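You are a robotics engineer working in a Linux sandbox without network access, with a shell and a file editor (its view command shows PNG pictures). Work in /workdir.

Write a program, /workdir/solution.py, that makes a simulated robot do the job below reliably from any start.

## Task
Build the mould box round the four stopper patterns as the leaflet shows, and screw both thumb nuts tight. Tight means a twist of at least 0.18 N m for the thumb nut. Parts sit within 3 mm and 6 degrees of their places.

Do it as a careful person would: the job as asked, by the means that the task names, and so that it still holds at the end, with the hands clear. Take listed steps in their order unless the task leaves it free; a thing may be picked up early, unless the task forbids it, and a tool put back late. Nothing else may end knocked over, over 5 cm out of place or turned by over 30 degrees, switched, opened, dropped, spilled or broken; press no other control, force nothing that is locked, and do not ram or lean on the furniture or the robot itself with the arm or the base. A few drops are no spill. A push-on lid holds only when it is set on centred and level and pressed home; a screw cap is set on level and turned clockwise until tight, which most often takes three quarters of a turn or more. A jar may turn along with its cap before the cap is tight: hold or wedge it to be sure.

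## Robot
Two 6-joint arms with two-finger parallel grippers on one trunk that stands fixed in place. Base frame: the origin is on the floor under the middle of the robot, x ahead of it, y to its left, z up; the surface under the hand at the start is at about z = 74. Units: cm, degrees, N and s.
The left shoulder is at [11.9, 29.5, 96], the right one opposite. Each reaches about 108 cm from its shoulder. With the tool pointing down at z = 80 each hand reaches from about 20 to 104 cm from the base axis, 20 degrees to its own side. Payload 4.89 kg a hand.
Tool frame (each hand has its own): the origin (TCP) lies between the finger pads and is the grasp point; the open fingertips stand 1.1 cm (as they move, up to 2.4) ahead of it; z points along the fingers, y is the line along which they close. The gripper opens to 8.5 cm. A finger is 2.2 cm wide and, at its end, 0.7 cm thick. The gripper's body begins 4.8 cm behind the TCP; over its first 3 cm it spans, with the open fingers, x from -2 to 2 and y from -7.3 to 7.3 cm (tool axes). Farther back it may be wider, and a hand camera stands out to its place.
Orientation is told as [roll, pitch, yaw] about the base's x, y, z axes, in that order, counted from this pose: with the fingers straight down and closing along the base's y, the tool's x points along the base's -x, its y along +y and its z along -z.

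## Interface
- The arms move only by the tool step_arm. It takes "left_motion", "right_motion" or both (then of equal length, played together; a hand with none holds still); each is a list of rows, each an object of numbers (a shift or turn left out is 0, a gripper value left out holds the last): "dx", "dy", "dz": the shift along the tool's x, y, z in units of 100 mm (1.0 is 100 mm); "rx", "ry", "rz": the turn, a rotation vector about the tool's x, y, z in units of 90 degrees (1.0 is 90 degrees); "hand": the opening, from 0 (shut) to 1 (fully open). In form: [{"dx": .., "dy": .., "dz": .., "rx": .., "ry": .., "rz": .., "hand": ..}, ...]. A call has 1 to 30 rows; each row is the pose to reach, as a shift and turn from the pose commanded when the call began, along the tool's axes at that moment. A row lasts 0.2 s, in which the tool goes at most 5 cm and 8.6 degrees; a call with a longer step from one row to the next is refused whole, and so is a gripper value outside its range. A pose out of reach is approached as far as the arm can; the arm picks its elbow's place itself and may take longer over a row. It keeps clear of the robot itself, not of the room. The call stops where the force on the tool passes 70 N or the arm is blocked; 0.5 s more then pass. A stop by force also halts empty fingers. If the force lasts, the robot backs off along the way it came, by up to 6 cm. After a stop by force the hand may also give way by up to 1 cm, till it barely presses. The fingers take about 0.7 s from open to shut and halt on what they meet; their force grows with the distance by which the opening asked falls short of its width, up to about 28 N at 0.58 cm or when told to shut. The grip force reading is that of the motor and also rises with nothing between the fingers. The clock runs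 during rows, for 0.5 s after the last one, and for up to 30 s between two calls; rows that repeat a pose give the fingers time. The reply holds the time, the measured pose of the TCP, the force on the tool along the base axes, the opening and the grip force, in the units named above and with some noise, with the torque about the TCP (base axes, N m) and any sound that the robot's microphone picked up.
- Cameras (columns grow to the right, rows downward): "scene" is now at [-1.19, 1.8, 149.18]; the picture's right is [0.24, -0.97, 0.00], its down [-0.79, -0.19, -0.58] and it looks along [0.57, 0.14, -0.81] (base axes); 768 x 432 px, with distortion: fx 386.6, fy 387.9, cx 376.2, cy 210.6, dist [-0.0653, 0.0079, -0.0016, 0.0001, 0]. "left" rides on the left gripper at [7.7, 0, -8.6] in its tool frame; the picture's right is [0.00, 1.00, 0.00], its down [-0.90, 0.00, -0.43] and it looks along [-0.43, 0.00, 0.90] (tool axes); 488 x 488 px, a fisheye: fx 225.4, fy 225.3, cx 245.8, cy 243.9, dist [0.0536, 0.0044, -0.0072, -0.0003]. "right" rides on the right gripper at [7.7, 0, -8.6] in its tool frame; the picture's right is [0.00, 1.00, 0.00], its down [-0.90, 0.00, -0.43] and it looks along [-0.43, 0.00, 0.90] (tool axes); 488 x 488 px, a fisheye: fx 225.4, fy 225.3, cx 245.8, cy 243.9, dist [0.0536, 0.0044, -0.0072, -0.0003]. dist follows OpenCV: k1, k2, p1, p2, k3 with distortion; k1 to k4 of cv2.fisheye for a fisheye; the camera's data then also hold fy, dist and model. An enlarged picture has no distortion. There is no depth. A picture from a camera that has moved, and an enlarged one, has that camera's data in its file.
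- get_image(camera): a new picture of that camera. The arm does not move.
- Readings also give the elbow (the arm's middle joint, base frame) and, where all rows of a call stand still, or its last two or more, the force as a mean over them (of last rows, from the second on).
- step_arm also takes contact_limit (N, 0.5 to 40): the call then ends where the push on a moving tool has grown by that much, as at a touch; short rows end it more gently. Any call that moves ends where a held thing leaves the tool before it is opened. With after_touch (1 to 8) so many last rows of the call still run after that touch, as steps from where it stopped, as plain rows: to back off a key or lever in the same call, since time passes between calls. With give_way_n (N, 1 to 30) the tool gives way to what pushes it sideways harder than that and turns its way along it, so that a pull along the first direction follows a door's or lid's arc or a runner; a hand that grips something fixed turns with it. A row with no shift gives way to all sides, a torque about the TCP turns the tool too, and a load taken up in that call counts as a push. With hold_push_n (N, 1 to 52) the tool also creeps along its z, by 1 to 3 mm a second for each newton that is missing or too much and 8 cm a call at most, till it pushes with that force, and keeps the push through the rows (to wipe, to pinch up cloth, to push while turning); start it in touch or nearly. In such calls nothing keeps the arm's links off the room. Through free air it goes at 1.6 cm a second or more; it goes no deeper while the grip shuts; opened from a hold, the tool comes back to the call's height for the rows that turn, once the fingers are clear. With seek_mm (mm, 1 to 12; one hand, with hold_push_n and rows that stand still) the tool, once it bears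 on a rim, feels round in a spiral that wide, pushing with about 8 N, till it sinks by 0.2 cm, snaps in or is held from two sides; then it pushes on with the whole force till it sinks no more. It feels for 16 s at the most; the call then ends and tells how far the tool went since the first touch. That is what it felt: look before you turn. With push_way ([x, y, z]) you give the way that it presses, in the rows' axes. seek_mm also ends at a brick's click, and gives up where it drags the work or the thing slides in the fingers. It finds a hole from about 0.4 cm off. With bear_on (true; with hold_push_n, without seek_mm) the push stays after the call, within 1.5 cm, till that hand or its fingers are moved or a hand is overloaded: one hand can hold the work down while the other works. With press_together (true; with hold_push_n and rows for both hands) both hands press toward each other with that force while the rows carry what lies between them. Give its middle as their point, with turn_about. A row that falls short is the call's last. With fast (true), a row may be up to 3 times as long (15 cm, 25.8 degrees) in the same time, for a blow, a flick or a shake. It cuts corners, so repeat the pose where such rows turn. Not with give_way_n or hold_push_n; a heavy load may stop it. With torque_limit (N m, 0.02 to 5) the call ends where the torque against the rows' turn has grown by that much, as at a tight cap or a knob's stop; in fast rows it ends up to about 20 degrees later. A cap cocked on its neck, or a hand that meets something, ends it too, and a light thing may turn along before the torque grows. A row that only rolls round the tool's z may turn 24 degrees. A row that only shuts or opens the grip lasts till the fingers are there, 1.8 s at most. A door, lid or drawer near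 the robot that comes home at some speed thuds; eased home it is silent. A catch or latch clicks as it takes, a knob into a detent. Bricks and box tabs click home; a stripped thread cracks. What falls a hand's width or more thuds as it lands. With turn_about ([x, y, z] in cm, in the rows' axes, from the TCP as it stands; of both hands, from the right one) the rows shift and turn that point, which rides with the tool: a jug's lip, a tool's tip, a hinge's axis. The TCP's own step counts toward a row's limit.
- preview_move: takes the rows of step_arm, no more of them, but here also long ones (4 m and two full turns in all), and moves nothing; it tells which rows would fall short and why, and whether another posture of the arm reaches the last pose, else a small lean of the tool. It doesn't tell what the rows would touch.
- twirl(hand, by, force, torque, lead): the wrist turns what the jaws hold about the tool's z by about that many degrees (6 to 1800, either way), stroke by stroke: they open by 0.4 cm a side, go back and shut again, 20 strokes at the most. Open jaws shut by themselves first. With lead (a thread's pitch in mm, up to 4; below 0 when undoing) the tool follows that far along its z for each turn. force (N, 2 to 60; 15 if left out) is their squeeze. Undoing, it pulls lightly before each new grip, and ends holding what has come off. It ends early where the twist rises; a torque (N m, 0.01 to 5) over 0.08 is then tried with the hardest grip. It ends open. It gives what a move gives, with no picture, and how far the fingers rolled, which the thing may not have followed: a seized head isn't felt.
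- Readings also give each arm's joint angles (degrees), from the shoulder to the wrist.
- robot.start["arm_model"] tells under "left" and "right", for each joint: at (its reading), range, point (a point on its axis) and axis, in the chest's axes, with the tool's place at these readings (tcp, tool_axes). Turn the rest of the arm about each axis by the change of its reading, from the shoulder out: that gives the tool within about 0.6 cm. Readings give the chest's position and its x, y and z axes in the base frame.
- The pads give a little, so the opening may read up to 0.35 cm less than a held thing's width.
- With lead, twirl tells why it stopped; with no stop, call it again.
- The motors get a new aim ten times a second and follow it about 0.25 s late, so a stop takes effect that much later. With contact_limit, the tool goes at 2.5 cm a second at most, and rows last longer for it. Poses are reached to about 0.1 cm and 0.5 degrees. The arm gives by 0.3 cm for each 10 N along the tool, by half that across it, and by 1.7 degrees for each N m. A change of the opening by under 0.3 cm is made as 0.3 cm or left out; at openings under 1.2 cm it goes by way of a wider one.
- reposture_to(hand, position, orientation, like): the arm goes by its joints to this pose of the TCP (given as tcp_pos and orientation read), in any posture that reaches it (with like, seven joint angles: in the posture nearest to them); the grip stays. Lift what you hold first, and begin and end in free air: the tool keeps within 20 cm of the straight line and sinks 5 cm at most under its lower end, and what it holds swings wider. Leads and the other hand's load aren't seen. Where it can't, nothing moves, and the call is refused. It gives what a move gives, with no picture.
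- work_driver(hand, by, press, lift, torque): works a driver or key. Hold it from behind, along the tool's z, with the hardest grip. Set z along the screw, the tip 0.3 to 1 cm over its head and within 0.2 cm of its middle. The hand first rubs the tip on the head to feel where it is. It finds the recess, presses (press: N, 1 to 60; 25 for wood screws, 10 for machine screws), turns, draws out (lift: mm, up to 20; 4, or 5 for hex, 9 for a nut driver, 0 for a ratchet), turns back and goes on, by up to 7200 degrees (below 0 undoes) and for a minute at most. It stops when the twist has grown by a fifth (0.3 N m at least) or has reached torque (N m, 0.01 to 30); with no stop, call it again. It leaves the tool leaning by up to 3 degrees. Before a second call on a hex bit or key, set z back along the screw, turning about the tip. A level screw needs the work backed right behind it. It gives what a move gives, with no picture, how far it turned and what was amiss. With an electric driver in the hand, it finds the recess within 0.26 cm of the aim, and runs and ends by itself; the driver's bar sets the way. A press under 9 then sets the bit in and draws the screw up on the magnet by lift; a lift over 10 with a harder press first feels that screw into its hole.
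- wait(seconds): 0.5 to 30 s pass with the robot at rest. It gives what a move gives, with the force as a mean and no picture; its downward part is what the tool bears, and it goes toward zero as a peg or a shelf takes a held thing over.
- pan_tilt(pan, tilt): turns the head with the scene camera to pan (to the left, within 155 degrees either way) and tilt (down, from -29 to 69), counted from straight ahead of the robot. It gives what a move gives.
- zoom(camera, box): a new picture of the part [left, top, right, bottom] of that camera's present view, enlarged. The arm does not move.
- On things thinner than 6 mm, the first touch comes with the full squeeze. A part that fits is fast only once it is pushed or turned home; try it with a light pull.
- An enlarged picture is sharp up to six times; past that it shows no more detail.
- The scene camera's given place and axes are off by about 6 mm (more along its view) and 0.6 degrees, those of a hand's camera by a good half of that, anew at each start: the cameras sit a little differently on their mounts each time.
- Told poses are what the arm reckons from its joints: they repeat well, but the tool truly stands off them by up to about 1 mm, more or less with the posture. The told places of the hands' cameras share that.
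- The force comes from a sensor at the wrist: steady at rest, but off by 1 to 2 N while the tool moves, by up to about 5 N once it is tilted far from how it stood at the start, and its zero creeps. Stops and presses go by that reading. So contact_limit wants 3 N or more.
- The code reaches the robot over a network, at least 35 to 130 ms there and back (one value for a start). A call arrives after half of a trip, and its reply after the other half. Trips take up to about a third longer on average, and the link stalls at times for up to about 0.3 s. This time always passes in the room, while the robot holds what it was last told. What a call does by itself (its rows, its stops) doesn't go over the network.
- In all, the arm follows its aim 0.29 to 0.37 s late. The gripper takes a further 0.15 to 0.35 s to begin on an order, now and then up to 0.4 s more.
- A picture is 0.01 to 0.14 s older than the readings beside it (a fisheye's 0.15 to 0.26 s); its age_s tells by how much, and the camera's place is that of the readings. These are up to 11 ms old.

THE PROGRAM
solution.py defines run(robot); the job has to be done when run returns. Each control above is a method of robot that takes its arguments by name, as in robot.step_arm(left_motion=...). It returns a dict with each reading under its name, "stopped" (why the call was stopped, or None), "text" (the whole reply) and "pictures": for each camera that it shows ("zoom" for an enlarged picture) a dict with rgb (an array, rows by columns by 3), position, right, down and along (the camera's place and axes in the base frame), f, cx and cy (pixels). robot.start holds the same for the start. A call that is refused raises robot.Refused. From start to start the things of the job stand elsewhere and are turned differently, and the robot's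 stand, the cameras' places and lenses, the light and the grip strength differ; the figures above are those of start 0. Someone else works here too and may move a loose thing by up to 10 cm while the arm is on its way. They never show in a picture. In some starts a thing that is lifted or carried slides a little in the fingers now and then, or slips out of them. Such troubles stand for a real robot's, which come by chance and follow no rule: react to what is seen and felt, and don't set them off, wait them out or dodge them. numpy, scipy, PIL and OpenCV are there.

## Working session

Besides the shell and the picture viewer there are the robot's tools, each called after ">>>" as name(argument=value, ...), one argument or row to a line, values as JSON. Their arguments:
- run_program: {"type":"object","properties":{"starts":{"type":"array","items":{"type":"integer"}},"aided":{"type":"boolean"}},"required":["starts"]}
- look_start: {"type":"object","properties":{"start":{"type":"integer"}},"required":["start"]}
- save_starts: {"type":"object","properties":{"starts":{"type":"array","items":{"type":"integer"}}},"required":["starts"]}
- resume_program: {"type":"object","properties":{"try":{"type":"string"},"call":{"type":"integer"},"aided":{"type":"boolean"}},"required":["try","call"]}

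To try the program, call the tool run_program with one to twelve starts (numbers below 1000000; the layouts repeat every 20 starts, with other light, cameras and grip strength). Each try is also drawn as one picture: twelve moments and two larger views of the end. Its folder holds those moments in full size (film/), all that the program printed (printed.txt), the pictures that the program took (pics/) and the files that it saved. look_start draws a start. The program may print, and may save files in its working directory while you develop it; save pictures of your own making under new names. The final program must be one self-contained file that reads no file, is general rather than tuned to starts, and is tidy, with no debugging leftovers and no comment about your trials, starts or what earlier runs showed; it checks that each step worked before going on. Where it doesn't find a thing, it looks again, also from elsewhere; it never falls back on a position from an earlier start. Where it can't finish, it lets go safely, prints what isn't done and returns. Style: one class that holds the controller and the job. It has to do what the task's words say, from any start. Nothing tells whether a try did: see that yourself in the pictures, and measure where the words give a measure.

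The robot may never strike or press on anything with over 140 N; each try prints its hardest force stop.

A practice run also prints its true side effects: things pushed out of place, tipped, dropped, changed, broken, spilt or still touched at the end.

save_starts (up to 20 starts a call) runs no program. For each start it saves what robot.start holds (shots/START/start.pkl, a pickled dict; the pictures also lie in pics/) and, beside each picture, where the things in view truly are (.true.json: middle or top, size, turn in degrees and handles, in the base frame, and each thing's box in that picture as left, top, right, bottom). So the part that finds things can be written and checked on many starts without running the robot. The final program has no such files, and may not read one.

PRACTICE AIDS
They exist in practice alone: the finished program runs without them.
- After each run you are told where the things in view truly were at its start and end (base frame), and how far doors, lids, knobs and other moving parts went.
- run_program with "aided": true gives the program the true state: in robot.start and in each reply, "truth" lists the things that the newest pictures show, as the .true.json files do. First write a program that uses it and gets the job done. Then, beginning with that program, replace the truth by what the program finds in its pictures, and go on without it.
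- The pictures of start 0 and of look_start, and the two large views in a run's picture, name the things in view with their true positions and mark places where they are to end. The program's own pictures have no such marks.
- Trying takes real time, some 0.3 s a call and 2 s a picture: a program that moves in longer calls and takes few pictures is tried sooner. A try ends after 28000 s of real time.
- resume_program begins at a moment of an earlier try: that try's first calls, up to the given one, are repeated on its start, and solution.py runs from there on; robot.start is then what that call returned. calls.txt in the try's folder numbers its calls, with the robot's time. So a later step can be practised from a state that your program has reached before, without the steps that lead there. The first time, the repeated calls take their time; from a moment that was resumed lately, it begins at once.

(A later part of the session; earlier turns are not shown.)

```bash
cd /workdir && sed -n 370,710p src/b_job.py; cat src/dev.py; cat build.sh
```

```text
                        best.room = room  # DEV
        if not best:
            raise LookupError(f"no {seat.kind.name} is within reach")
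        dev.log("plan", seat.kind.name, best.side, middle_of(seat.kind, best.part.pose), "pitch", best.grasp.pitch, "slant", best.grasp.slant, "edge", best.grasp.edgewise, "steps", best.grasp.steps, "room", best.room, "cost", best.cost, "direct", best.spot is not None)  # DEV
        return best

    def free_spot(self):
        """A pose for the held part on the bare table, as nearly upright as the grip allows.

        Both arms reach it easily, and there is room for the hand on either side of it."""
        kind, grip = self.held.kind, self.held.grip
        lean = np.degrees(np.arctan2(grip[2, 0], -grip[2, 2]))
        rest = turned(kind, (90, 0, 0) if self.held.edgewise else (0, 90 * np.sign(lean) * ((abs(lean) + 33) // 90), 0))
        ranges, spots = relief(self.height, self.known_solids()), []
        points = self.hand_and_load(self.opening() + GAPE)
        for x, y in product(range(38, 76, 3), range(-30, 31, 3)):
            room = clearance(ranges, np.array([[x, y, TABLE]]))[0]
            for yaw in range(0, 360, 30) if room > 3.5 and np.hypot(x - 6, abs(y) + 42) < 88 else ():
                frame = on_table(kind, upright(x, y, 0, yaw) @ rest)
                tool = frame @ inverse(grip)
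                if reachable(self.side, tool):
                    opposite = upright(x, y, 0, 180) @ pose((-x, -y, 0)) @ tool
                    spots.append((crowding(arm_clearance(ranges, self.side, tool, points) - 0.5) - min(room, 8) / 2
                                  + 0.3 * crowding(clearance(ranges, carry(opposite, points)).min() - 0.5)
                                  + strain(self.side, tool) + gap(tool, self.tool()) / 50, frame))
        if not spots:
            raise RuntimeError("there is no room on the table to set the part down")
        return min(spots, key=lambda spot: spot[0])[1]

    # ------------------------------------------------------------------ handling

    def approach(self, seat):
        """Brings the open fingers just over a part for the seat, and gives the plan for gripping it."""
        def over(height):
            _, tool = gripping_pose(kind, part.pose, plan.grasp, plan.pinch)
            return drawn_back(tool, height - carry(tool, fingertips(plan.grasp.width + GAPE))[:, 2].min())

        kind = seat.kind
        plan = self.plan(seat, [part for part in self.parts if part.kind is kind])
        part = plan.part
        self.parts = [other for other in self.parts if other is not part]
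        for _ in range(4):
            self.trail = middle_of(kind, part.pose)
            self.take_turn(plan.side)
            top = heights(kind, part.pose).max()
            self.travel(raised(over(top + 1), max(CLEAR_Z - top - 1, 1)), plan.grasp.width + GAPE)
            if self.measure(part):
                self.lower(over(top + 1), stride=1.0, rest=2)
                if self.measure(part):
                    return plan
            plan = self.plan(seat, [part])
        raise LookupError(f"the {kind.name} did not stay in its place")

    def lower(self, goal, **options):
        """Goes to a pose through what should be free air."""
        if self.move(goal, contact_limit=6, **options):
            self.failed_grips.append(goal)
            self.lift(2)
            raise RuntimeError(f"the {self.side} hand met something")

    def fetch(self, seat):
        """Picks up a part for the seat, and gives its pose on the plate, or None if it needs another grip."""
        kind, plan = seat.kind, self.approach(seat)
        frame, tool = gripping_pose(kind, plan.part.pose, plan.grasp, plan.pinch)
        if np.linalg.norm((self.tool() - tool)[:3, 3]) > 2.5:
            self.lower(drawn_back(tool, 1.0), stride=0.5)
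        self.lower(tool, stride=0.3, rest=2)
        self.set_opening(0)
        if abs(self.opening() - plan.grasp.width) > 0.25:
            self.failed_grips.append(tool)
            self.release()
            raise LookupError(f"the fingers missed the {kind.name}")
        grip = inverse(plan.pinch)
        grip[[0, 2], 3] = (inverse(self.tool()) @ frame)[[0, 2], 3]
        self.held = SimpleNamespace(kind=kind, grip=grip, edgewise=plan.grasp.edgewise, askew=tilt_of(frame) > 1)
        self.note_grip(standing=not self.held.askew)
        if self.lift(3, contact_limit=20):
            self.release()
            raise RuntimeError(f"the {kind.name} is stuck")
        dev.lifted(self)  # DEV
        return plan.spot

    def release(self):
        """Opens the fingers a little and draws them off."""
        self.held = None
        self.set_opening(self.opening() + 0.8)
        self.lift(3)

    def hand_over(self):
        """Passes a flat part that is held by its edges to the other hand, which takes it by its faces."""
        kind, giver, taker = self.held.kind, self.side, other_side(self.side)
        tool, pinch = meeting(kind, giver, taker, self.held.grip)
        self.travel(tool)
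        self.check_grip()
        held, frame = self.held, self.tool() @ self.held.grip
        self.side, self.held = taker, None
        try:
            self.travel(frame @ pinch @ pose((0, 0, -9)), kind.width + GAPE + 0.4)
            self.move(frame @ pinch @ pose((0, 0, -3)), stride=1.0, rest=1, contact_limit=6)
            if not self.move(frame @ pinch, stride=0.3, rest=2, contact_limit=5):
                self.set_opening(0)
            if abs(self.opening() - kind.width) > 0.2:
                self.move(frame @ pinch @ pose((0, 0, -9)), stride=1.0, opening=kind.width + GAPE)
                raise RuntimeError(f"the {taker} hand missed the {kind.name}")
        except RuntimeError:
            self.take_turn(giver)
            self.held = held
            raise
        self.side = giver
        self.set_opening(kind.height + GAPE)
        self.move(self.aim[giver] @ pose((0, 0, -9)), stride=1.0)
        self.take_turn(taker)
        side_up = turned(kind, (180 * (pinch[2, 2] > 0), 0, 0))
        self.held = SimpleNamespace(kind=kind, grip=inverse(pinch) @ side_up, edgewise=False, askew=True)
        self.note_grip(standing=False)

    def touch_down(self):
        """Lowers the held part onto a free spot of the table. A flat part is pressed till it stands square."""
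        kind, frame = self.held.kind, self.free_spot()
        self.travel(raised(frame, CLEAR_Z - TABLE) @ inverse(self.held.grip))
        self.check_grip()
        tool = frame @ inverse(self.held.grip)
        tool = raised(tool, max(TABLE - carry(tool, fingertips(self.opening()))[:, 2].min(), 0))
        if not self.move(raised(tool, 0.8), stride=1.0, contact_limit=6):
            self.move(raised(tool, -0.8), stride=0.08, contact_limit=4)
        if kind.flat and not self.held.edgewise:
            self.press(15, rows=10)
            now = self.tool() @ self.held.grip
            self.held.grip = inverse(self.tool()) @ upright(*now[:2, 3], TABLE, yaw_of(now))
            self.press(2)
            self.note_grip(standing=True)
            self.held.askew = False
        return on_table(kind, pose((self.tool() @ self.held.grip)[:3, 3], frame[:3, :3]))

    def set_down(self):
        """Leaves the held part on the table."""
        if self.held.edgewise:
            self.hand_over()
        part = SimpleNamespace(kind=self.held.kind, pose=self.touch_down())
        self.release()
        self.parts.append(part)
        self.trail = None

    def deliver(self, seat, spot):
        """Takes the held part to its seat and puts it in, from a new look each time that it does not go."""
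        def goal():
            return self.plate @ spot @ inverse(self.held.grip)

        def ready():
            if not self.measure_plate(seat):
                self.find_plate_again()
                return False
            self.check_grip()
            return not (self.held.askew and seat.kind in WALLS)

        for _ in range(4):
            if self.held.askew and seat.kind in WALLS:
                self.touch_down()
            self.travel(raised(goal(), CLEAR_Z + 0.5 - TABLE - spot[2, 3]))
            if not ready():
                continue
            self.move(raised(goal(), self.tool()[2, 3] - goal()[2, 3]))
            self.lower(raised(goal(), seat.depth + 0.8), stride=1.0, rest=3)
            if not ready():
                continue
            if seat.kind in WALLS:
                done = self.slide_in(seat, spot)
            else:
                self.move(raised(goal(), seat.depth + 0.5), stride=0.15, rest=1, contact_limit=6)
                done = self.screw_on(seat, goal()) if seat.kind is NUT else self.insert(seat, goal())
            if done:
                return
            self.lift(goal()[2, 3] + seat.depth + 1.5 - self.tool()[2, 3], stride=0.3, contact_limit=20)
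            self.held.askew = True
        raise RuntimeError(f"the {seat.kind.name} did not go home")

    def short_of(self, goal):
        return self.tool()[2, 3] - goal[2, 3]

    def insert(self, seat, goal):
        """Lowers the held part onto its pin or into its hole, feeling for it if need be. Tells whether it is home."""
        if not self.move(raised(goal, max(seat.depth - 0.6, 0.3)), stride=0.1, contact_limit=5):
            self.move(raised(goal, -0.6), stride=0.1, contact_limit=6)
        dev.log("touch: left", self.short_of(goal), "of", seat.depth)  # DEV
        force = 8 if seat.kind is DOME else 12
        if self.short_of(goal) > 0.35:
            self.press(force, rows=5, seek_mm=3)
            dev.log("sought: left", self.short_of(goal))  # DEV
        self.press(force)
        dev.log("pressed: left", self.short_of(goal), "off", (inverse(goal) @ self.tool())[:3, 3])  # DEV
        if self.short_of(goal) > 0.35:
            return False
        self.release()
        return True

    def slide_in(self, seat, spot):
        """Threads the held wall into its slots and slides it down. Tells whether it is home."""
        stations = [self.plate @ spot @ frame @ inverse(self.held.grip) for frame in threading(seat.kind, seat.depth)]
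        goal, path = self.plate @ spot @ inverse(self.held.grip), []
        for start, end in zip([self.aim[self.side]] + stations, stations):
            path += between(self.side, start, end, stride=0.14) + [end] * 2
        if not self.follow(path, contact_limit=8) and not self.move(raised(goal, 0.5), stride=0.3, contact_limit=8):
            self.move(raised(goal, -0.6), stride=0.1, contact_limit=8)
        dev.log("touch: left", self.short_of(goal), "of", seat.depth)  # DEV
        if self.short_of(goal) < 0.8:
            self.press(14)
            dev.log("pressed: left", self.short_of(goal), "off", (inverse(goal) @ self.tool())[:3, 3])  # DEV
        if self.short_of(goal) > 0.35:
            return False
        self.release()
        return True

    def twirl(self, by, torque):
        """Turns the nut between the fingers by an angle. Tells whether it took the torque before that."""
        for _ in range(8):
            reply = self.robot.twirl(hand=self.side, by=float(np.clip(by, -1800, 1800)), force=15, torque=torque,
                                     lead=float(np.sign(by) * PITCH))
            dev.step(self, reply, 0, "twirl %d %.2f" % (by, torque), self.tool())  # DEV
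            if self.take(reply):
                return "twist" in reply["stopped"]
            by -= np.sign(by) * abs(reply["fingers rolled"])
            if abs(by) < 45:
                break
        return False

    def screw_on(self, seat, goal):
        """Starts the held nut on its stud and runs it down close to the bar. Tells whether it caught."""
        self.move(raised(goal, seat.depth - 0.8), stride=0.08, contact_limit=4)
        dev.log("touch: left", self.short_of(goal), "of", seat.depth)  # DEV
        if self.short_of(goal) > seat.depth - 0.05:
            self.press(8, rows=5, seek_mm=2)
        self.step([nudge((0, 0, 0, 0, 0, angle)) for angle in range(10, 121, 10)], hold_push_n=4)
        dev.log("turned: left", self.short_of(goal))  # DEV
        if self.short_of(goal) > seat.depth - 0.1:
            return False
        self.held = None
        self.twirl(3600 * max(self.short_of(goal) - NUT_GAP, 0.1) / PITCH, SNUG)
        dev.log("twirled: left", self.short_of(goal))  # DEV
        self.lift(3)
        return True

    def reach_nut(self, seat):
        """Puts the open fingers of the handier arm round a nut on its stud."""
        def tool():
            return raised(self.plate @ spot @ pinch_pose(NUT, 0), 0.25)

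        plumb = SimpleNamespace(edgewise=False, steps=0, slant=0, pitch=0)
        options = {side: self.place_option(seat, side, plumb) for side in SIDES}
        self.take_turn(min(SIDES, key=lambda side: options[side][0] + 1.0 * (side != self.side)))
        spot = options[self.side][1]
        if spot is None:
            raise RuntimeError("a thumb nut is out of reach")
        for _ in range(3):
            self.travel(raised(tool(), 3), NUT.width + GAPE)
            if self.measure_plate(seat):
                self.move(raised(tool(), 2), stride=0.5, rest=1)
                self.lower(tool(), stride=0.3, rest=2)
                return
            self.find_plate_again()
        raise LookupError("the base plate did not stay in its place")

    def tighten(self):
        """Tightens the nuts by turns, since one alone would lever the bar up off the far wall."""
        first, second = (seat for seat in self.seats if seat.kind is NUT)
        self.reach_nut(second)
        self.twirl(3600, SNUG)
        self.twirl(-180, TIGHT)
        self.lift(3)
        held_firm = 0
        for seat in (first, second) * 3:
            self.reach_nut(seat)
            held_firm = held_firm + 1 if self.twirl(3600, TIGHT) else 0
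            self.lift(3)
            self.inspect(seat)  # DEV
            if held_firm >= 3:
                self.tight = True
                return
        raise RuntimeError("the thumb nuts did not come tight")

    def install(self, seat):
        """Fills a seat. Whatever goes wrong, it sets down what it holds, finds the part again and starts over."""
        kind, trouble = seat.kind, "it needed too many grips"
        gap_left = NUT_GAP * (kind is NUT)
        for _ in range(ATTEMPTS):
            try:
                if self.held:
                    self.set_down()
                if self.trail is not None or not any(part.kind is kind for part in self.parts):
                    frame, self.trail = self.find_again(kind), None
                    if frame is not None and is_home(kind, raised(self.plate @ seat.pose, gap_left), frame):
                        seat.filled = True
                        return
                    self.parts += [] if frame is None else [SimpleNamespace(kind=kind, pose=frame)]
                spot = self.fetch(seat)
                if spot is not None:
                    self.deliver(seat, spot)
                    if self.inspect(seat, gap_left):
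                        seat.filled, self.trail = True, None
                        return
                    dev.log("TROUBLE not seated")  # DEV
            except (RuntimeError, LookupError) as error:
                trouble = error
                dev.log("TROUBLE", repr(trouble))  # DEV
        raise RuntimeError(f"the {kind.name} could not be put in: {trouble}")

    def finish(self):
        """Lets go of what is still held, takes the hand clear and tells what is not done."""
        try:
            if self.held:
                self.touch_down()
                self.release()
            self.park()
        except (RuntimeError, LookupError, self.robot.Refused) as trouble:
            print(f"Could not clear away: {trouble}")
        missing = Counter(seat.kind.name for seat in self.seats if not seat.filled)
        if not self.seats:
            print("Not done: nothing has been built.")
        elif missing or not self.tight:
            print("Not done:", ", ".join([f"{count} x {name}" for name, count in missing.items()]
                                         + ["tightening the thumb nuts"] * (not self.tight)))
        else:
            print("The mould box is built and both thumb nuts are tight.")

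    def run(self):
        try:
            self.survey()
            for seat in self.seats:
                if seat.kind is FUNNEL:
                    dev.log("===== tighten")  # DEV
                    self.tighten()
                dev.log("=====", seat.kind.name, seat.pose[:2, 3])  # DEV
                self.install(seat)
        except (RuntimeError, LookupError, self.robot.Refused) as trouble:
            print(f"Stopped: {trouble}")
        self.finish()


def run(robot):
    dev.run(MouldBuilder, robot)  # DEV
    return  # DEV
    MouldBuilder(robot).run()


import os, pickle, time, traceback
class Dev:
    def __init__(s):
        s.f=None; s.n=0; s.calls=0; s.t0=time.time(); s.pics=[]; s.hook=None
    def fmt(s,a):
        if isinstance(a,np.ndarray): return np.array2string(a,precision=2,suppress_small=True,separator=',',max_line_width=200).replace(' ','')
        if isinstance(a,(float,np.floating)): return '%.2f'%a
        return str(a)
    def log(s,*a):
        if s.f is None: s.f=open('log.txt','w'); os.makedirs('ov',exist_ok=True); os.makedirs('raw',exist_ok=True)
        print(*[s.fmt(x) for x in a],file=s.f,flush=True)
    def step(s,b,r,n,options,aim):
        s.calls+=1; h=b.side; s.truth=r.get('truth',getattr(s,'truth',None))
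        head=r['text'].split('time:')[0].strip().replace('\n',' ')
        s.log('   .',s.calls,h[0],'t%.0f'%r['time'],'n%d'%n,{k:v for k,v in options.items() if k!='push_way'} or '' if isinstance(options,dict) else options,np.array(r[h+'_tcp_pos'])+b.bias[h],np.array(r[h+'_orientation']),'e',np.array(r[h+'_tcp_pos'])+b.bias[h]-aim[:3,3],'F',np.array(r[h+'_ft_force']),'M',np.array(r[h+'_moment']),'w',r[h+'_gripper_width'],r[h+'_gripper_force'],'STOP '+str(r['stopped']).replace('the commanded pose is now the measured one','').replace('the force on the tool changed by as much as was asked','touch').split('; the commanded')[0] if r['stopped'] else '',('rolled %s'%r.get('fingers rolled')) if 'twirl' in options else '', *[f'{k}={v}' for k,v in r.items() if 'sound' in k or 'heard' in k])
    def picture(s,b,view,picture):
        s.calls+=1; s.n+=1; view.n=s.n
        if s.f is None: s.log('start')
        cv2.imwrite('raw/%03d.jpg'%s.n,picture['rgb'][...,::-1],[cv2.IMWRITE_JPEG_QUALITY,96])
        s.pics.append(dict(n=s.n,call=s.calls,side=b.side,pic={k:v for k,v in picture.items() if k!='rgb'},tone=b.tone[b.side],opening=b.opening(),correction=b.correction[b.side]))
    def fit(s,b,tag,view,kind,before,after,quality,support):
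        d=inverse(before)@after
        s.log('  fit',tag,'#%d'%view.n,kind.name,after[:3,3],'yaw',yaw_of(after),'d',d[:3,3],turn_vector(d),'q',float(quality),'sup',float(support))
        s.pics[-1].setdefault('fits',[]).append(dict(tag=tag,kind=kind.name,before=before,after=after,free=np.packbits(view.free>0)))
        s.overlay(tag,view,kind,after,quality,support)
    def overlay(s,tag,view,kind,after,quality,support):
        im=(255*(view.rgb/255.)**.75*(.6+.4*view.free[...,None])).astype(np.uint8)
        for u in project(view,carry(after,trace(view,kind,after)[0])):
            if 0<=u[0]<487 and 0<=u[1]<487: im[int(round(u[1])),int(round(u[0]))]=(0,255,255)
        cv2.putText(im,'%d %s %s q%.2f s%.2f'%(view.n,tag,kind.name,quality,support),(4,16),0,.5,(255,255,0))
        cv2.imwrite('ov/%03d_%s.jpg'%(view.n,tag),im[...,::-1],[cv2.IMWRITE_JPEG_QUALITY,93])
    def survey(s,b):
        s.log('survey plate',b.plate[:2,3],yaw_of(b.plate),' '.join('%s%.2f(%.0f,%.0f)'%(p.kind.name[:3],getattr(p,'quality',0),*p.pose[:2,3]) for p in b.parts))
        im=cv2.applyColorMap(np.clip(b.height*8+(b.height>0)*30,0,255).astype(np.uint8),cv2.COLORMAP_TURBO); im[footprint(b.known_solids())]=255
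        cv2.imwrite('ov/%03d_map.png'%s.n,im[::-1,::-1])
    def located(s,b,views,kind,frame):
        s.log('located',kind.name,[v.n for v in views],*(['none'] if frame is None else [middle_of(kind,frame),'tilt',tilt_of(frame),'yaw',yaw_of(frame)]))
        s.pics[-1]['search']=dict(kind=kind.name,views=[v.n for v in views],free=[np.packbits(v.free>0) for v in views],frame=frame)
        if frame is not None and len(views)<5:
            for v in views: s.overlay('loc',v,kind,frame,0,0)
        return frame
    def lifted(s,b):
        if s.hook: s.hook(b)
    def run(s,cls,robot):
        b=cls(robot)
        try: (experiment(b) if 'experiment' in globals() else b.run())
        except Exception as e:
            s.log(traceback.format_exc()); print('EXC',repr(e))
        s.log('END filled',sum(x.filled for x in b.seats),'calls',s.calls,'real',time.time()-s.t0,'sim',b.now['time'])
        pickle.dump(s.pics,open('views.pkl','wb'))
dev=Dev()
#!/bin/bash
# build.sh [final | path/to/experiment.py]
cd /workdir
if [ "$1" = final ]; then cat src/a_core.py src/b_job.py | grep -v '# DEV$' > solution.py
else cat src/a_core.py src/b_job.py src/dev.py $1 > solution.py; fi
python -c "import ast;ast.parse(open('solution.py').read())" && python -m pyflakes solution.py 2>/dev/null | head
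```

```bash
cd /workdir && dev/sum.sh 012
```

```text
## 012_start0 END filled 12 calls 687 real 1758.97 sim 1291.50
  drum patt t0.03 p0.01 SEAT[0.3,0.08,0.15]0.84 SEAT[0.04,-0.02,0.25]0.96
  pointed p t-0.02 p-0.03 SEAT[0.06,0.01,0.23]0.98
  ball patt SLIDE[-0.01,0.03,0.04,0.82,0.27,0.02] t0.04 p0.03
  locating  SLIDE[-0.,-0.,-0.45,0.06,-0.27,-0.] t-0.02 p-0.03
  corner po PLAN(l [93.35,48.55,77.5] p-0 s15 room-0.15 F) t-0.01 p-0.02
  long wall heard=thud TROUBLE 'the long wall slipped out of the fingers') LOC [51.44,43.22,76.13] tilt 90.90 yaw -89.92 LOC [51.42,43.23,76.13] tilt 91.11 yaw -89.81 TROUBLE 'the long wall is not where it was') LOC [91.95,73.57,75.83] tilt 83.25 yaw 77.68 LOC none LOC [36.23,80.02,75.62] tilt 69.59 yaw -1.96 LOC none PLAN(l [51.42,43.23,76.13] p0 s0 edge room0.45 F) TROUBLE 'the left hand met something') LOC none LOC [36.23,80.01,75.66] tilt 69.95 yaw -1.64 LOC none TROUBLE 'no long wall is within reach') LOC [35.71,80.07,75.56] tilt 70.03 yaw 0.82 LOC none TROUBLE 'no long wall is within reach') TROUBLE left arm was stopped on its way: it fell short') TROUBLE left arm was stopped on its way: it fell short') TROUBLE p); the commanded pose is now the measured one')
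## 012_start10 END filled 20 calls 653 real 2257.76 sim 1563.60
  pointed p TROUBLE 'the pointed pattern is not where it was') LOC [72.47,-22.79,76.52] tilt 0.41 yaw -0.07 LOC [72.42,-22.8,76.62] tilt 0.86 yaw 6.17 t0.11 p0.10 SEAT[-0.07,-0.02,0.23]0.94
  locating  PLAN(r [100.03,-25.54,74.88] p-0 s30 room0.75 F) SLIDE[0.02,0.,-0.05,-0.24,-0.41,0.] t-0.04 p-0.05
  corner po PLAN(l [103.2,25.77,77.5] p-0 s45 room1.65 F) t-0.02 p-0.03
  clamp bar PLAN(l [86.55,-0.46,75.7] p-0 s0 room-0.15 T) t0.02 p0.01
  thumb nut t0.54 tu0.49 tw0.24
  thumb nut t0.62 tu0.58 tw0.22
## 012_start15 END filled 14 calls 768 real 1799.04 sim 1339.80
  locating  SLIDE[0.01,-0.,0.04,-0.09,-0.2,0.] t-0.07 p-0.08
  corner po SLIDE[0.,0.01,-0.14,0.15,0.23,-0.06] t-0.04 p-0.04
  corner po SLIDE[-0.01,0.01,-0.13,0.12,0.1,-0.06] t-0.02 p-0.02
  long wall t-0.03 p-0.03 SEAT[-0.05,0.01,-0.04]0.68
  short wal PLAN(l [67.35,40.36,77.5] p-0 s15 room0.69 T) PLAN(l [67.07,38.43,77.5] p-0 s-15 room0.45 T) PLAN(l [66.88,37.03,77.5] p-0 s-15 room0.45 T) TROUBLE 'the short wall did not stay in its place') LOC [96.39,-43.04,75.5] tilt 83.12 yaw -5.24 LOC none LOC [22.22,-52.06,76.98] tilt 22.74 yaw -87.84 LOC [22.61,-60.3,77.51] tilt 15.20 yaw -89.90 SLIDE[-0.12,-0.06,-0.04,-0.62,1.68,0.02] t6.38 t5.11 t4.99 t5.02 TROUBLE 'the short wall did not go home') t4.94 t5.41 t5.82 t5.85 TROUBLE 'the short wall did not go home') TROUBLE 'the short wall slipped out of the fingers') LOC [92.69,-39.54,77.3] tilt 95.13 yaw 4.61 LOC none LOC [22.23,-52.08,76.93] tilt 21.67 yaw -88.17 LOC none PLAN(r [22.61,-60.3,77.51] p-3 s-45 room-0.15 T) TROUBLE 'the short wall is not where it was') TROUBLE ight arm was stopped on its way: it fell short') TROUBLE ight arm was stopped on its way: it fell short')
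## 012_start17 END filled 14 calls 599 real 1379.56 sim 1017.20
  ball patt PLAN(r [95.73,-7.7,76.21] p-0 s30 room1.65 F) t0.01 p0.00
  locating  PLAN(l [83.08,3.75,74.88] p-0 s0 room0.45 T) t-0.04 p-0.05
  corner po PLAN(l [98.7,49.28,77.5] p-0 s15 room3.75 F) t-0.02 p-0.03
  long wall t-0.03 p-0.05 SEAT[-0.03,-0.,-0.05]0.60
  short wal t0.25 p0.20 SEAT[-0.02,-0.01,0.1]0.52 SEAT[0.02,0.02,-0.01]0.40 SEAT[0.28,-0.02,0.12]0.32 TROUBLE not seated LOC [109.8,-11.59,75.29] tilt 89.93 yaw 84.73 LOC none LOC [43.49,80.67,76.13] tilt 62.70 yaw 179.57 LOC none TROUBLE 'the short wall is not where it was') LOC [109.72,60.13,75.32] tilt 91.92 yaw 84.73 LOC none
## 012_start2 END filled 7 calls 427 real 897.83 sim 718.80
  drum patt TROUBLE 'the drum pattern slipped out of the fingers') LOC [64.9,-2.49,77.08] tilt 89.68 yaw -91.97 LOC [64.86,-2.51,77.13] tilt 89.77 yaw -91.75 PLAN(r [64.86,-2.51,77.13] p-90 s45 room0.23 F) t-0.05 p-0.06
  ball patt SLIDE[-0.02,-0.,0.04,-0.07,0.47,-0.03] t0.07 p0.07
  locating  SLIDE[0.02,-0.,0.16,-0.02,-0.34,0.] t-0.03 p-0.04
  locating  TROUBLE 'the locating dome slipped out of the fingers') LOC [62.47,2.78,76.59] tilt 89.67 yaw 44.31 LOC [62.29,2.87,76.55] tilt 89.09 yaw -126.82 t0.95 SEEK0.38 p0.37 SLIDE[0.08,-0.,-0.03,0.11,-1.85,0.] t0.59 SEEK0.25 p0.19
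  locating  PLAN(r [97.69,-24.31,74.88] p-0 s30 room1.05 F) t-0.02 p-0.03
  locating  PLAN(l [62.29,2.87,76.55] p-89 s45 room-0.15 F) TROUBLE 'the locating dome is not where it was') LOC none LOC [101.56,54.64,76.41] tilt 90.71 yaw -177.31 LOC none TROUBLE 'no locating dome is within reach')
## 012_start4 END filled 20 calls 1001 real 3108.94 sim 2369.00
  drum patt SLIDE[0.03,-0.,0.04,-0.13,0.18,0.01] SLIDE[-0.02,-0.02,-0.23,-0.54,-1.06,-0.] t-0.02 p-0.03
  pointed p t0.02 p0.01 SEAT[0.06,-0.01,0.27]0.96
  locating  TROUBLE 'the locating dome is not where it was') LOC [71.5,-10.3,74.89] tilt 0.18 yaw -0.44 LOC [71.49,-10.36,74.91] tilt 0.36 yaw -4.37 t0.06 p0.06
  long wall t2.37 SLIDE[0.87,-0.,-0.43,-0.04,-8.81,-0.09] t1.91 SLIDE[0.49,-0.01,-0.24,-0.07,-9.45,-0.01] t1.81 t1.04 TROUBLE 'the long wall did not go home') TROUBLE 'the long wall is not where it was') LOC [48.57,18.54,74.29] tilt 88.82 yaw 150.06 LOC [48.56,18.54,74.29] tilt 90.45 yaw -29.95 t-0.02 p-0.03
  long wall PLAN(l [48.56,18.54,74.29] p0 s0 edge room5.08 F) TROUBLE 'the fingers missed the long wall') LOC [49.26,18.63,74.25] tilt 89.77 yaw 148.46 LOC [49.25,18.6,74.24] tilt 90.40 yaw 148.54 PLAN(l [49.25,18.6,74.24] p0 s0 edge room5.07 F) TROUBLE 'the fingers missed the long wall') LOC [48.7,17.17,74.28] tilt 90.85 yaw -30.19 LOC [48.68,17.17,74.21] tilt 89.89 yaw -30.16 PLAN(l [48.68,17.17,74.21] p0 s0 edge room5.04 F) TROUBLE 'the fingers missed the long wall') LOC [48.74,16.65,74.29] tilt 89.68 yaw 151.20 LOC [48.74,16.65,74.25] tilt 90.16 yaw -28.77 PLAN(l [48.74,16.65,74.25] p0 s0 edge room5.06 F) SLIDE[-0.47,-0.01,0.41,-0.64,8.13,-0.03] t0.01 p-0.00
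  clamp bar PLAN(l [81.6,14.5,75.7] p-0 s0 room-0.15 T) TROUBLE 'the clamp bar is not where it was') LOC [81.68,16.39,75.69] tilt 1.24 yaw 90.12 LOC [81.65,12.55,75.74] tilt 2.04 yaw 90.01 PLAN(l [81.65,12.55,75.74] p-0 s0 room-0.15 T) t0.88 SEEK0.92 p0.91 SLIDE[-0.06,-0.,-0.1,0.2,5.7,-0.02] t0.72 SEEK0.80 p0.80 SLIDE[-0.05,0.,-0.,0.17,6.06,0.13] t0.71 SEEK0.72 p0.72 SLIDE[-0.06,-0.02,0.08,-1.33,6.1,-0.01] t0.74 SEEK0.71 p0.70 TROUBLE 'the clamp bar did not go home') SLIDE[-0.27,0.02,0.05,0.94,7.54,0.18] TROUBLE 'the clamp bar is not where it was') LOC [47.86,1.29,75.31] tilt 30.76 yaw 150.19 LOC [47.77,1.28,74.56] tilt 1.91 yaw 150.19 TROUBLE 'the clamp bar is not where it was') LOC [47.39,1.5,74.56] tilt 3.48 yaw 150.18 LOC [47.77,1.26,74.5] tilt 5.09 yaw 150.18 t-0.02 p-0.03
  thumb nut t0.56 tu0.51 tw0.33
  thumb nut t0.51 tu0.48 tw0.33
  tighten [3600 0.06 z85.71 r1050.0 ] [2550 0.06 z85.64 r181.0 TQ ] [-180 0.26 z85.67 r-29.0 TQ ] [3600 0.26 z85.78 r8.0 TQ ] SEAT[-0.05,0.,0.28]0.97 SEAT[-0.04,-0.,0.29]0.93 SEAT[-0.02,0.02,0.33]0.95 [3600 0.26 z85.78 r0.0 TQ ] [3600 0.26 z85.77 r16.0 TQ ] SEAT[-0.05,-0.01,0.28]0.96 SEAT[0.,0.,0.37]0.88 SEAT[-0.01,0.02,0.37]0.94
## 012_start5 END filled 20 calls 639 real 2217.42 sim 1497.70
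  locating  PLAN(r [98.39,-32.4,74.88] p-0 s15 room2.85 F) SLIDE[-0.03,0.,0.05,0.17,0.82,-0.] t-0.03 p-0.03
  corner po PLAN(l [81.78,41.24,77.5] p-0 s15 room3.75 F) PLAN(l [81.88,41.26,77.5] p-0 s15 room3.75 F) t-0.05 p-0.05
  clamp bar PLAN(l [85.99,-1.2,75.7] p-0 s0 room-0.15 T) t-0.02 p-0.02
  thumb nut t0.55 tu0.51 tw0.27
  thumb nut t0.53 tu0.49 tw0.33
  tighten [3600 0.06 z85.54 r1050.0 ] [2550 0.06 z85.55 r51.0 TQ ] [-180 0.26 z85.63 r-180.0 ] [3600 0.26 z85.71 r160.0 it turns too hard, or the strokes slip, at about 0.23 N m ] [3600 0.26 z85.81 r7.0 TQ ] [3600 0.26 z85.79 r46.0 TQ ] SEAT[-0.01,-0.04,0.22]0.90 [3600 0.26 z85.84 r171.0 TQ ]
## 012_start9 END filled 13 calls 616 real 1522.65 sim 1116.50
  locating  SLIDE[-0.02,-0.01,0.05,-0.04,0.53,0.] t0.02 p0.01
  corner po t0.77 SEEK0.05 p0.02
  corner po PLAN(l [100.32,38.99,77.5] p-0 s15 room2.12 F) t-0.02 p-0.03
  corner po PLAN(l [107.4,44.02,77.5] p-0 s30 room4.05 F) t0.00 p-0.01
  long wall TROUBLE 'the long wall slipped out of the fingers') LOC [94.88,23.18,76.46] tilt 50.44 yaw 92.69 LOC none LOC none TROUBLE 'no long wall is within reach') LOC none TROUBLE 'no long wall is within reach') LOC none TROUBLE 'no long wall is within reach')
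```

```bash
cd /workdir && awk '/===== long wall/{f=1} f' runs/012_start0/log.txt | grep -v '   rest' | cut -c1-220 | head -60; echo ...; tail -22 runs/012_start0/log.txt | cut -c1-260
```

```text
===== long wall [0.,-4.2]
plan long wall left [50.23,46.5,77.5] pitch -0.00 slant 0 edge False steps 0 room 1.23 cost 1.35 direct True
   . 392 l t661 n12  [50.13,46.46,87.87] [-0.2,0.,90.3] e [-0.1,-0.04,-0.04] F [0.,-0.1,-0.4] M [0.01,0.01,0.01] w 1.85 0.00  
  fit part #142 long wall [50.22,46.46,74.5] yaw 90.28 d [-0.04,0.01,0.] [-0.01,-0.,0.28] q 0.89 sup 0.98
   . 394 l t664 n6 {'contact_limit': 6} [50.17,46.46,83.89] [-0.2,0.,90.3] e [-0.06,0.,-0.02] F [-0.3,0.5,-0.1] M [-0.08,-0.02,0.03] w 1.85 0.00  
  fit part #143 long wall [50.2,46.45,74.5] yaw 90.32 d [-0.01,0.02,0.] [0.01,0.,0.04] q 0.90 sup 0.92
   . 396 l t666 n5 {'contact_limit': 6} [50.13,46.46,81.7] [-0.1,0.,90.3] e [-0.08,0.01,-0.04] F [-0.6,0.2,0.3] M [-0.03,-0.06,0.03] w 1.85 0.00  
   . 397 l t668 n6 {'contact_limit': 6} [50.17,46.47,80.7] [-0.2,0.,90.3] e [-0.04,0.02,-0.04] F [-0.6,0.2,0.] M [-0.03,-0.05,0.02] w 1.85 0.00  
   . 398 l t669 n1  [50.18,46.47,80.7] [0.3,0.1,90.3] e [-0.02,0.02,-0.03] F [-0.4,0.2,0.1] M [-0.03,-0.02,0.01] w 0.40 23.90  
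  fit held #144 long wall [50.13,46.44,74.47] yaw 90.27 d [0.,-0.01,0.] [0.,0.,-0.06] q 0.00 sup 1.00
  fit held #144 long wall [50.13,46.42,74.51] yaw 90.26 d [-0.01,-0.,0.04] [-0.,0.15,-0.01] q 0.00 sup 1.00
   . 400 l t671 n6 {'contact_limit': 20} [50.12,46.44,83.72] [0.3,0.1,90.3] e [-0.06,-0.02,0.] F [-0.6,0.3,-0.8] M [-0.04,-0.07,0.01] w 0.40 24.40  
   . 401 l t673 n26  [51.2,39.68,91.7] [0.4,-0.1,56.4] e [-3.55,23.,-0.53] F [-0.3,0.4,-0.6] M [-0.03,-0.01,0.01] w 0.00 21.40 STOP stopped in row 7 (left hand): the held thing left the tool;   heard=thud
TROUBLE LookupError('the long wall slipped out of the fingers')
   . 402 l t676 n12  [66.6,52.06,101.02] [0.,0.1,0.] e [-0.06,-0.,0.02] F [-0.4,-0.2,-0.5] M [0.01,-0.03,0.01] w 8.48 0.10  
   . 404 l t678 n9  [48.67,52.03,100.96] [0.,0.1,0.] e [0.01,-0.03,-0.04] F [0.1,0.6,-0.1] M [-0.09,0.04,0.01] w 8.48 0.00  
   . 406 l t681 n9  [48.67,34.08,101.03] [0.,0.1,0.] e [0.,0.02,0.03] F [-0.6,1.1,-0.2] M [-0.14,-0.06,0.01] w 8.48 0.00  
   . 408 l t684 n9  [66.65,34.06,101.01] [0.,0.1,0.] e [-0.01,-0.,0.01] F [-0.4,0.6,-0.4] M [-0.08,-0.03,0.] w 8.48 0.10  
located long wall [145, 146, 147, 148] [51.44,43.22,76.13] tilt 90.90 yaw -89.92
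   . 410 l t703 n9  [67.44,52.23,101.03] [0.,0.1,0.] e [0.,0.01,0.03] F [-0.5,-0.2,-0.7] M [0.03,-0.06,0.01] w 8.48 0.00  
   . 412 l t706 n9  [49.41,52.18,100.94] [0.,-0.1,-0.1] e [-0.03,-0.04,-0.06] F [-0.2,0.2,-0.3] M [0.,0.,0.01] w 8.48 0.00  
   . 414 l t708 n9  [49.44,34.24,100.97] [0.,-0.1,-0.1] e [0.,0.02,-0.03] F [-0.5,0.7,-0.2] M [-0.1,-0.04,0.02] w 8.48 0.10  
   . 416 l t711 n9  [67.45,34.19,101.03] [0.,-0.1,-0.1] e [0.01,-0.03,0.03] F [-0.7,0.6,-0.9] M [-0.1,-0.08,0.01] w 8.48 0.10  
located long wall [149, 150, 151, 152] [51.42,43.23,76.13] tilt 91.11 yaw -89.81
plan long wall left [54.7,46.49,77.5] pitch -0.00 slant 0 edge False steps 0 room 1.03 cost 1.65 direct True
   . 418 l t736 n16  [54.73,46.48,87.93] [-0.2,0.,89.9] e [0.03,-0.02,0.02] F [0.1,0.3,-0.1] M [-0.03,0.03,0.02] w 1.81 0.10  
  fit part #153 long wall [55.09,46.45,74.5] yaw 90.38 d [-0.04,-0.39,0.] [1.53,0.01,0.38] q 0.18 sup 0.90
TROUBLE LookupError('the long wall is not where it was')
   . 420 l t740 n16  [70.67,55.54,100.94] [-0.1,-0.2,0.1] e [-0.03,0.05,-0.06] F [-0.5,0.,-0.5] M [0.01,-0.05,0.01] w 8.53 0.00  
   . 422 l t743 n9  [52.67,55.45,100.99] [-0.1,-0.2,0.1] e [-0.03,-0.04,-0.01] F [-0.2,0.4,-0.5] M [-0.04,0.,0.02] w 8.53 0.00  
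   . 424 l t746 n9  [52.71,37.51,101.02] [-0.1,-0.2,0.1] e [0.01,0.02,0.02] F [-0.3,0.8,-0.3] M [-0.09,-0.01,0.02] w 8.53 0.10  
   . 426 l t748 n9  [70.7,37.51,100.91] [-0.1,0.,0.1] e [0.,0.02,-0.09] F [-0.7,0.8,-0.6] M [-0.1,-0.07,0.01] w 8.53 0.10  
located long wall [154, 155, 156, 157] [91.95,73.57,75.83] tilt 83.25 yaw 77.68
   . 428 l t762 n22  [76.96,82.55,101.04] [0.,0.,0.1] e [-0.04,-0.02,0.04] F [-0.7,0.8,-0.5] M [-0.09,-0.09,0.02] w 8.53 0.00  
   . 430 l t765 n15  [58.97,82.59,101.13] [0.,-19.8,0.] e [-0.03,0.02,0.13] F [0.,0.9,0.1] M [-0.12,0.04,-0.03] w 8.53 0.10  
   . 432 l t768 n9  [58.98,64.6,100.98] [0.,-19.8,0.] e [-0.02,0.03,-0.02] F [-0.4,1.2,-0.1] M [-0.16,-0.02,-0.05] w 8.53 0.00  
   . 434 l t770 n9  [77.07,64.59,100.95] [0.1,0.1,0.] e [0.07,0.02,-0.05] F [-0.6,0.3,-0.4] M [-0.04,-0.05,0.02] w 8.53 0.10  
located long wall [158, 159, 160, 161] none
   . 436 l t804 n13  [44.02,54.,107.99] [0.1,0.1,0.] e [0.02,0.,-0.01] F [-0.4,0.5,-0.5] M [-0.05,-0.03,0.01] w 8.53 0.20  
   . 437 l t805 n2  [44.02,54.01,107.99] [0.1,0.1,0.] e [0.02,0.01,-0.01] F [-0.2,0.3,-0.6] M [-0.02,0.,0.01] w 8.53 0.00  
   . 439 l t807 n6  [61.01,54.02,108.] [0.1,0.2,0.] e [0.01,0.02,0.] F [-0.7,0.5,-0.5] M [-0.07,-0.09,0.] w 8.53 0.10  
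   . 441 l t808 n5  [76.99,53.94,107.99] [0.1,0.2,0.] e [-0.01,-0.06,-0.01] F [-0.3,0.3,-0.7] M [-0.03,-0.02,0.] w 8.53 0.00  
   . 443 l t810 n4  [79.96,54.01,108.05] [0.1,-20.1,0.] e [-0.04,0.01,0.05] F [-0.3,0.4,-0.2] M [-0.04,-0.01,0.] w 8.53 0.10  
   . 445 l t812 n7  [80.02,34.01,108.07] [0.2,-20.1,0.] e [0.02,0.01,0.07] F [-0.1,0.8,-0.5] M [-0.08,-0.01,-0.02] w 8.53 0.00  
   . 447 l t814 n4  [76.97,34.02,108.08] [-0.2,-0.3,0.1] e [-0.03,0.02,0.08] F [0.3,0.5,-0.4] M [-0.05,0.06,0.01] w 8.53 0.10  
   . 449 l t815 n5  [60.96,34.03,107.97] [-0.3,-0.2,0.1] e [-0.04,0.03,-0.03] F [0.1,0.2,-0.4] M [-0.01,0.01,0.03] w 8.53 0.10  
   . 451 l t817 n6  [44.02,33.98,107.96] [0.,0.1,0.1] e [0.02,-0.02,-0.04] F [0.1,0.6,-0.4] M [-0.07,0.05,0.03] w 8.53 0.10  
   . 453 l t819 n6  [43.92,13.99,107.99] [0.1,0.2,0.1] e [-0.08,-0.01,-0.01] F [-0.3,1.1,0.] M [-0.16,-0.02,0.01] w 8.53 0.30  
   . 455 l t821 n6  [60.98,13.96,108.07] [0.,0.2,0.1] e [-0.02,-0.04,0.07] F [-1.,0.2,-0.6] M [0.,-0.12,0.] w 8.53 0.10  
   . 457 l t823 n6  [77.,13.93,107.99] [0.,0.2,0.] e [0.,-0.07,-0.01] F [-0.5,-0.1,-0.4] M [0.02,-0.06,0.02] w 8.53 0.10  
   . 459 l t825 n4  [79.96,13.99,108.11] [-0.2,-20.1,0.1] e [-0.04,-0.01,0.11] F [-0.7,0.4,-0.2] M [-0.04,-0.08,-0.01] w 8.53 0.10  
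   . 461 l t830 n20  [42.11,62.1,107.98] [-0.1,-0.1,-0.4] e [0.11,0.1,-0.02] F [-0.3,0.3,-0.2] M [-0.03,-0.03,0.] w 8.53 0.00  
   . 462 r t832 n10  [44.01,-42.02,107.9] [-0.1,-0.2,0.3] e [0.01,-0.02,-0.1] F [-1.,0.6,-0.2] M [-0.08,-0.14,-0.01] w 8.53 0.00  
   . 463 r t833 n2  [44.01,-42.02,107.9] [-0.1,-0.2,0.3] e [0.01,-0.02,-0.1] F [-0.9,0.3,-0.2] M [-0.03,-0.12,-0.01] w 8.53 0.00  
   . 465 r t835 n6  [60.97,-41.96,107.95] [-0.1,-0.1,0.3] e [-0.03,0.04,-0.05] F [0.,0.8,-0.1] M [-0.12,0.01,0.] w 8.53 0.10  
   . 467 r t837 n6  [77.06,-42.01,108.01] [-0.1,0.1,-0.2] e [0.06,-0.01,0.01] F [-0.3,0.8,0.4] M [-0.11,-0.03,-0.01] w 8.53 0.10  
   . 469 r t839 n4  [80.02,-42.04,108.02] [0.2,-19.9,-0.3] e [0.02,-0.04,0.02] F [0.,0.4,0.8] M [-0.05,0.04,-0.01] w 8.53 0.10  
   . 471 r t841 n6  [79.92,-23.,108.03] [0.1,-19.9,0.1] e [-0.08,0.,0.03] F [0.6,1.1,0.3] M [-0.12,0.08,-0.03] w 8.53 0.00  
   . 473 r t842 n4  [76.95,-22.99,108.04] [-0.1,-0.3,0.2] e [-0.05,0.01,0.04] F [0.1,1.,-0.5] M [-0.11,0.01,-0.01] w 8.53 0.00  
   . 475 r t844 n5  [60.97,-23.01,108.03] [-0.1,-0.3,0.1] e [-0.03,-0.01,0.03] F [0.4,1.,0.2] M [-0.12,0.06,0.] w 8.53 0.10  
...
TROUBLE RuntimeError('the left arm was stopped on its way: stopped in row 12 (left hand): the force on the tool passed its limit at 98 N (the readings are from after the stop); the commanded pose is now the measured one')
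   . 652 l t1252 n3  [67.1,21.06,86.55] [0.1,-0.3,0.] e [-0.11,0.01,0.07] F [-0.1,0.3,-1.1] M [-0.01,0.01,0.01] w 8.53 0.00  
   . 653 l t1256 n17  [43.88,54.01,108.12] [-0.1,0.,0.] e [-0.12,0.01,0.12] F [0.4,0.1,-0.4] M [0.01,0.06,0.02] w 8.53 0.10  
   . 654 l t1258 n2  [43.98,54.03,108.11] [-0.1,0.,0.] e [-0.02,0.03,0.11] F [0.,0.1,-0.6] M [0.,0.01,0.02] w 8.53 0.10  
   . 656 l t1260 n6  [61.01,53.97,108.] [0.,0.,0.] e [0.01,-0.03,-0.] F [-0.5,0.6,-0.7] M [-0.08,-0.03,0.02] w 8.53 0.00  
   . 658 l t1261 n6  [76.97,54.,107.98] [0.,0.,0.] e [-0.03,-0.,-0.02] F [-0.4,0.7,-0.1] M [-0.06,-0.04,0.01] w 8.53 0.00  
   . 660 l t1263 n4  [79.98,54.01,108.04] [0.,-20.2,0.] e [-0.02,0.01,0.04] F [-0.4,0.3,-0.2] M [-0.03,-0.02,0.] w 8.53 0.00  
   . 662 l t1265 n7  [80.02,33.96,107.97] [0.1,-20.2,0.] e [0.02,-0.04,-0.03] F [-0.3,1.2,0.] M [-0.14,0.01,-0.04] w 8.53 0.10  
   . 664 l t1267 n4  [77.,34.05,107.98] [0.,0.1,0.] e [0.,0.05,-0.02] F [0.1,0.4,-0.6] M [-0.03,0.05,0.] w 8.53 0.00  
   . 666 l t1268 n5  [61.,34.,108.01] [0.,0.1,0.1] e [0.,0.,0.01] F [-0.1,0.8,-0.5] M [-0.1,0.,0.01] w 8.53 0.10  
   . 668 l t1270 n6  [44.,34.03,108.01] [0.,0.1,0.1] e [0.,0.03,0.01] F [0.2,0.5,-0.3] M [-0.04,0.05,-0.01] w 8.53 0.10  
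   . 670 l t1272 n7  [43.99,13.93,108.] [0.,0.2,0.] e [-0.01,-0.07,-0.] F [-0.6,0.6,-0.4] M [-0.05,-0.05,0.01] w 8.53 0.00  
   . 672 l t1274 n6  [61.04,14.03,108.08] [0.,0.2,0.] e [0.04,0.03,0.08] F [-0.2,0.4,-0.1] M [-0.03,0.,0.] w 8.53 0.00  
   . 674 l t1276 n5  [76.99,13.98,108.] [0.2,-0.1,0.] e [-0.01,-0.02,-0.] F [-0.5,0.5,-0.4] M [-0.06,-0.06,0.01] w 8.53 0.20  
   . 676 l t1278 n4  [80.01,14.02,108.] [0.,-20.,0.1] e [0.01,0.02,0.] F [-0.3,0.4,0.2] M [-0.03,0.,-0.01] w 8.53 0.00  
   . 678 l t1282 n20  [42.02,61.97,107.99] [-0.1,-0.1,0.] e [0.02,-0.03,-0.01] F [0.1,-0.2,-0.3] M [0.06,0.02,0.] w 8.53 0.00  
   . 679 r t1285 n10  [44.06,-41.65,108.01] [-0.1,-0.2,0.1] e [0.05,-0.24,0.01] F [0.1,1.,0.5] M [-0.14,0.01,0.] w 8.53 0.00  
   . 680 r t1286 n2  [44.03,-42.07,108.01] [-0.1,-0.2,0.1] e [0.03,-0.05,0.02] F [0.6,0.6,0.5] M [-0.08,0.09,0.01] w 8.53 0.10  
   . 682 r t1288 n6  [61.73,-42.08,107.99] [-0.1,-0.2,0.1] e [-0.82,0.07,-0.01] F [-0.5,0.4,-0.2] M [-0.06,-0.07,0.02] w 8.53 0.10  
   . 684 r t1290 n5  [78.44,-42.11,108.05] [-0.1,-0.2,0.1] e [-1.48,0.18,0.05] F [-0.7,0.4,-1.3] M [-0.05,-0.1,0.02] w 8.53 0.00  
   . 686 r t1292 n4  [81.01,-42.13,108.02] [-0.2,-19.8,0.1] e [0.13,-0.04,0.03] F [0.8,0.6,-0.4] M [-0.06,0.09,0.02] w 8.53 0.10  
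END filled 12 calls 687 real 1758.97 sim 1291.50
```

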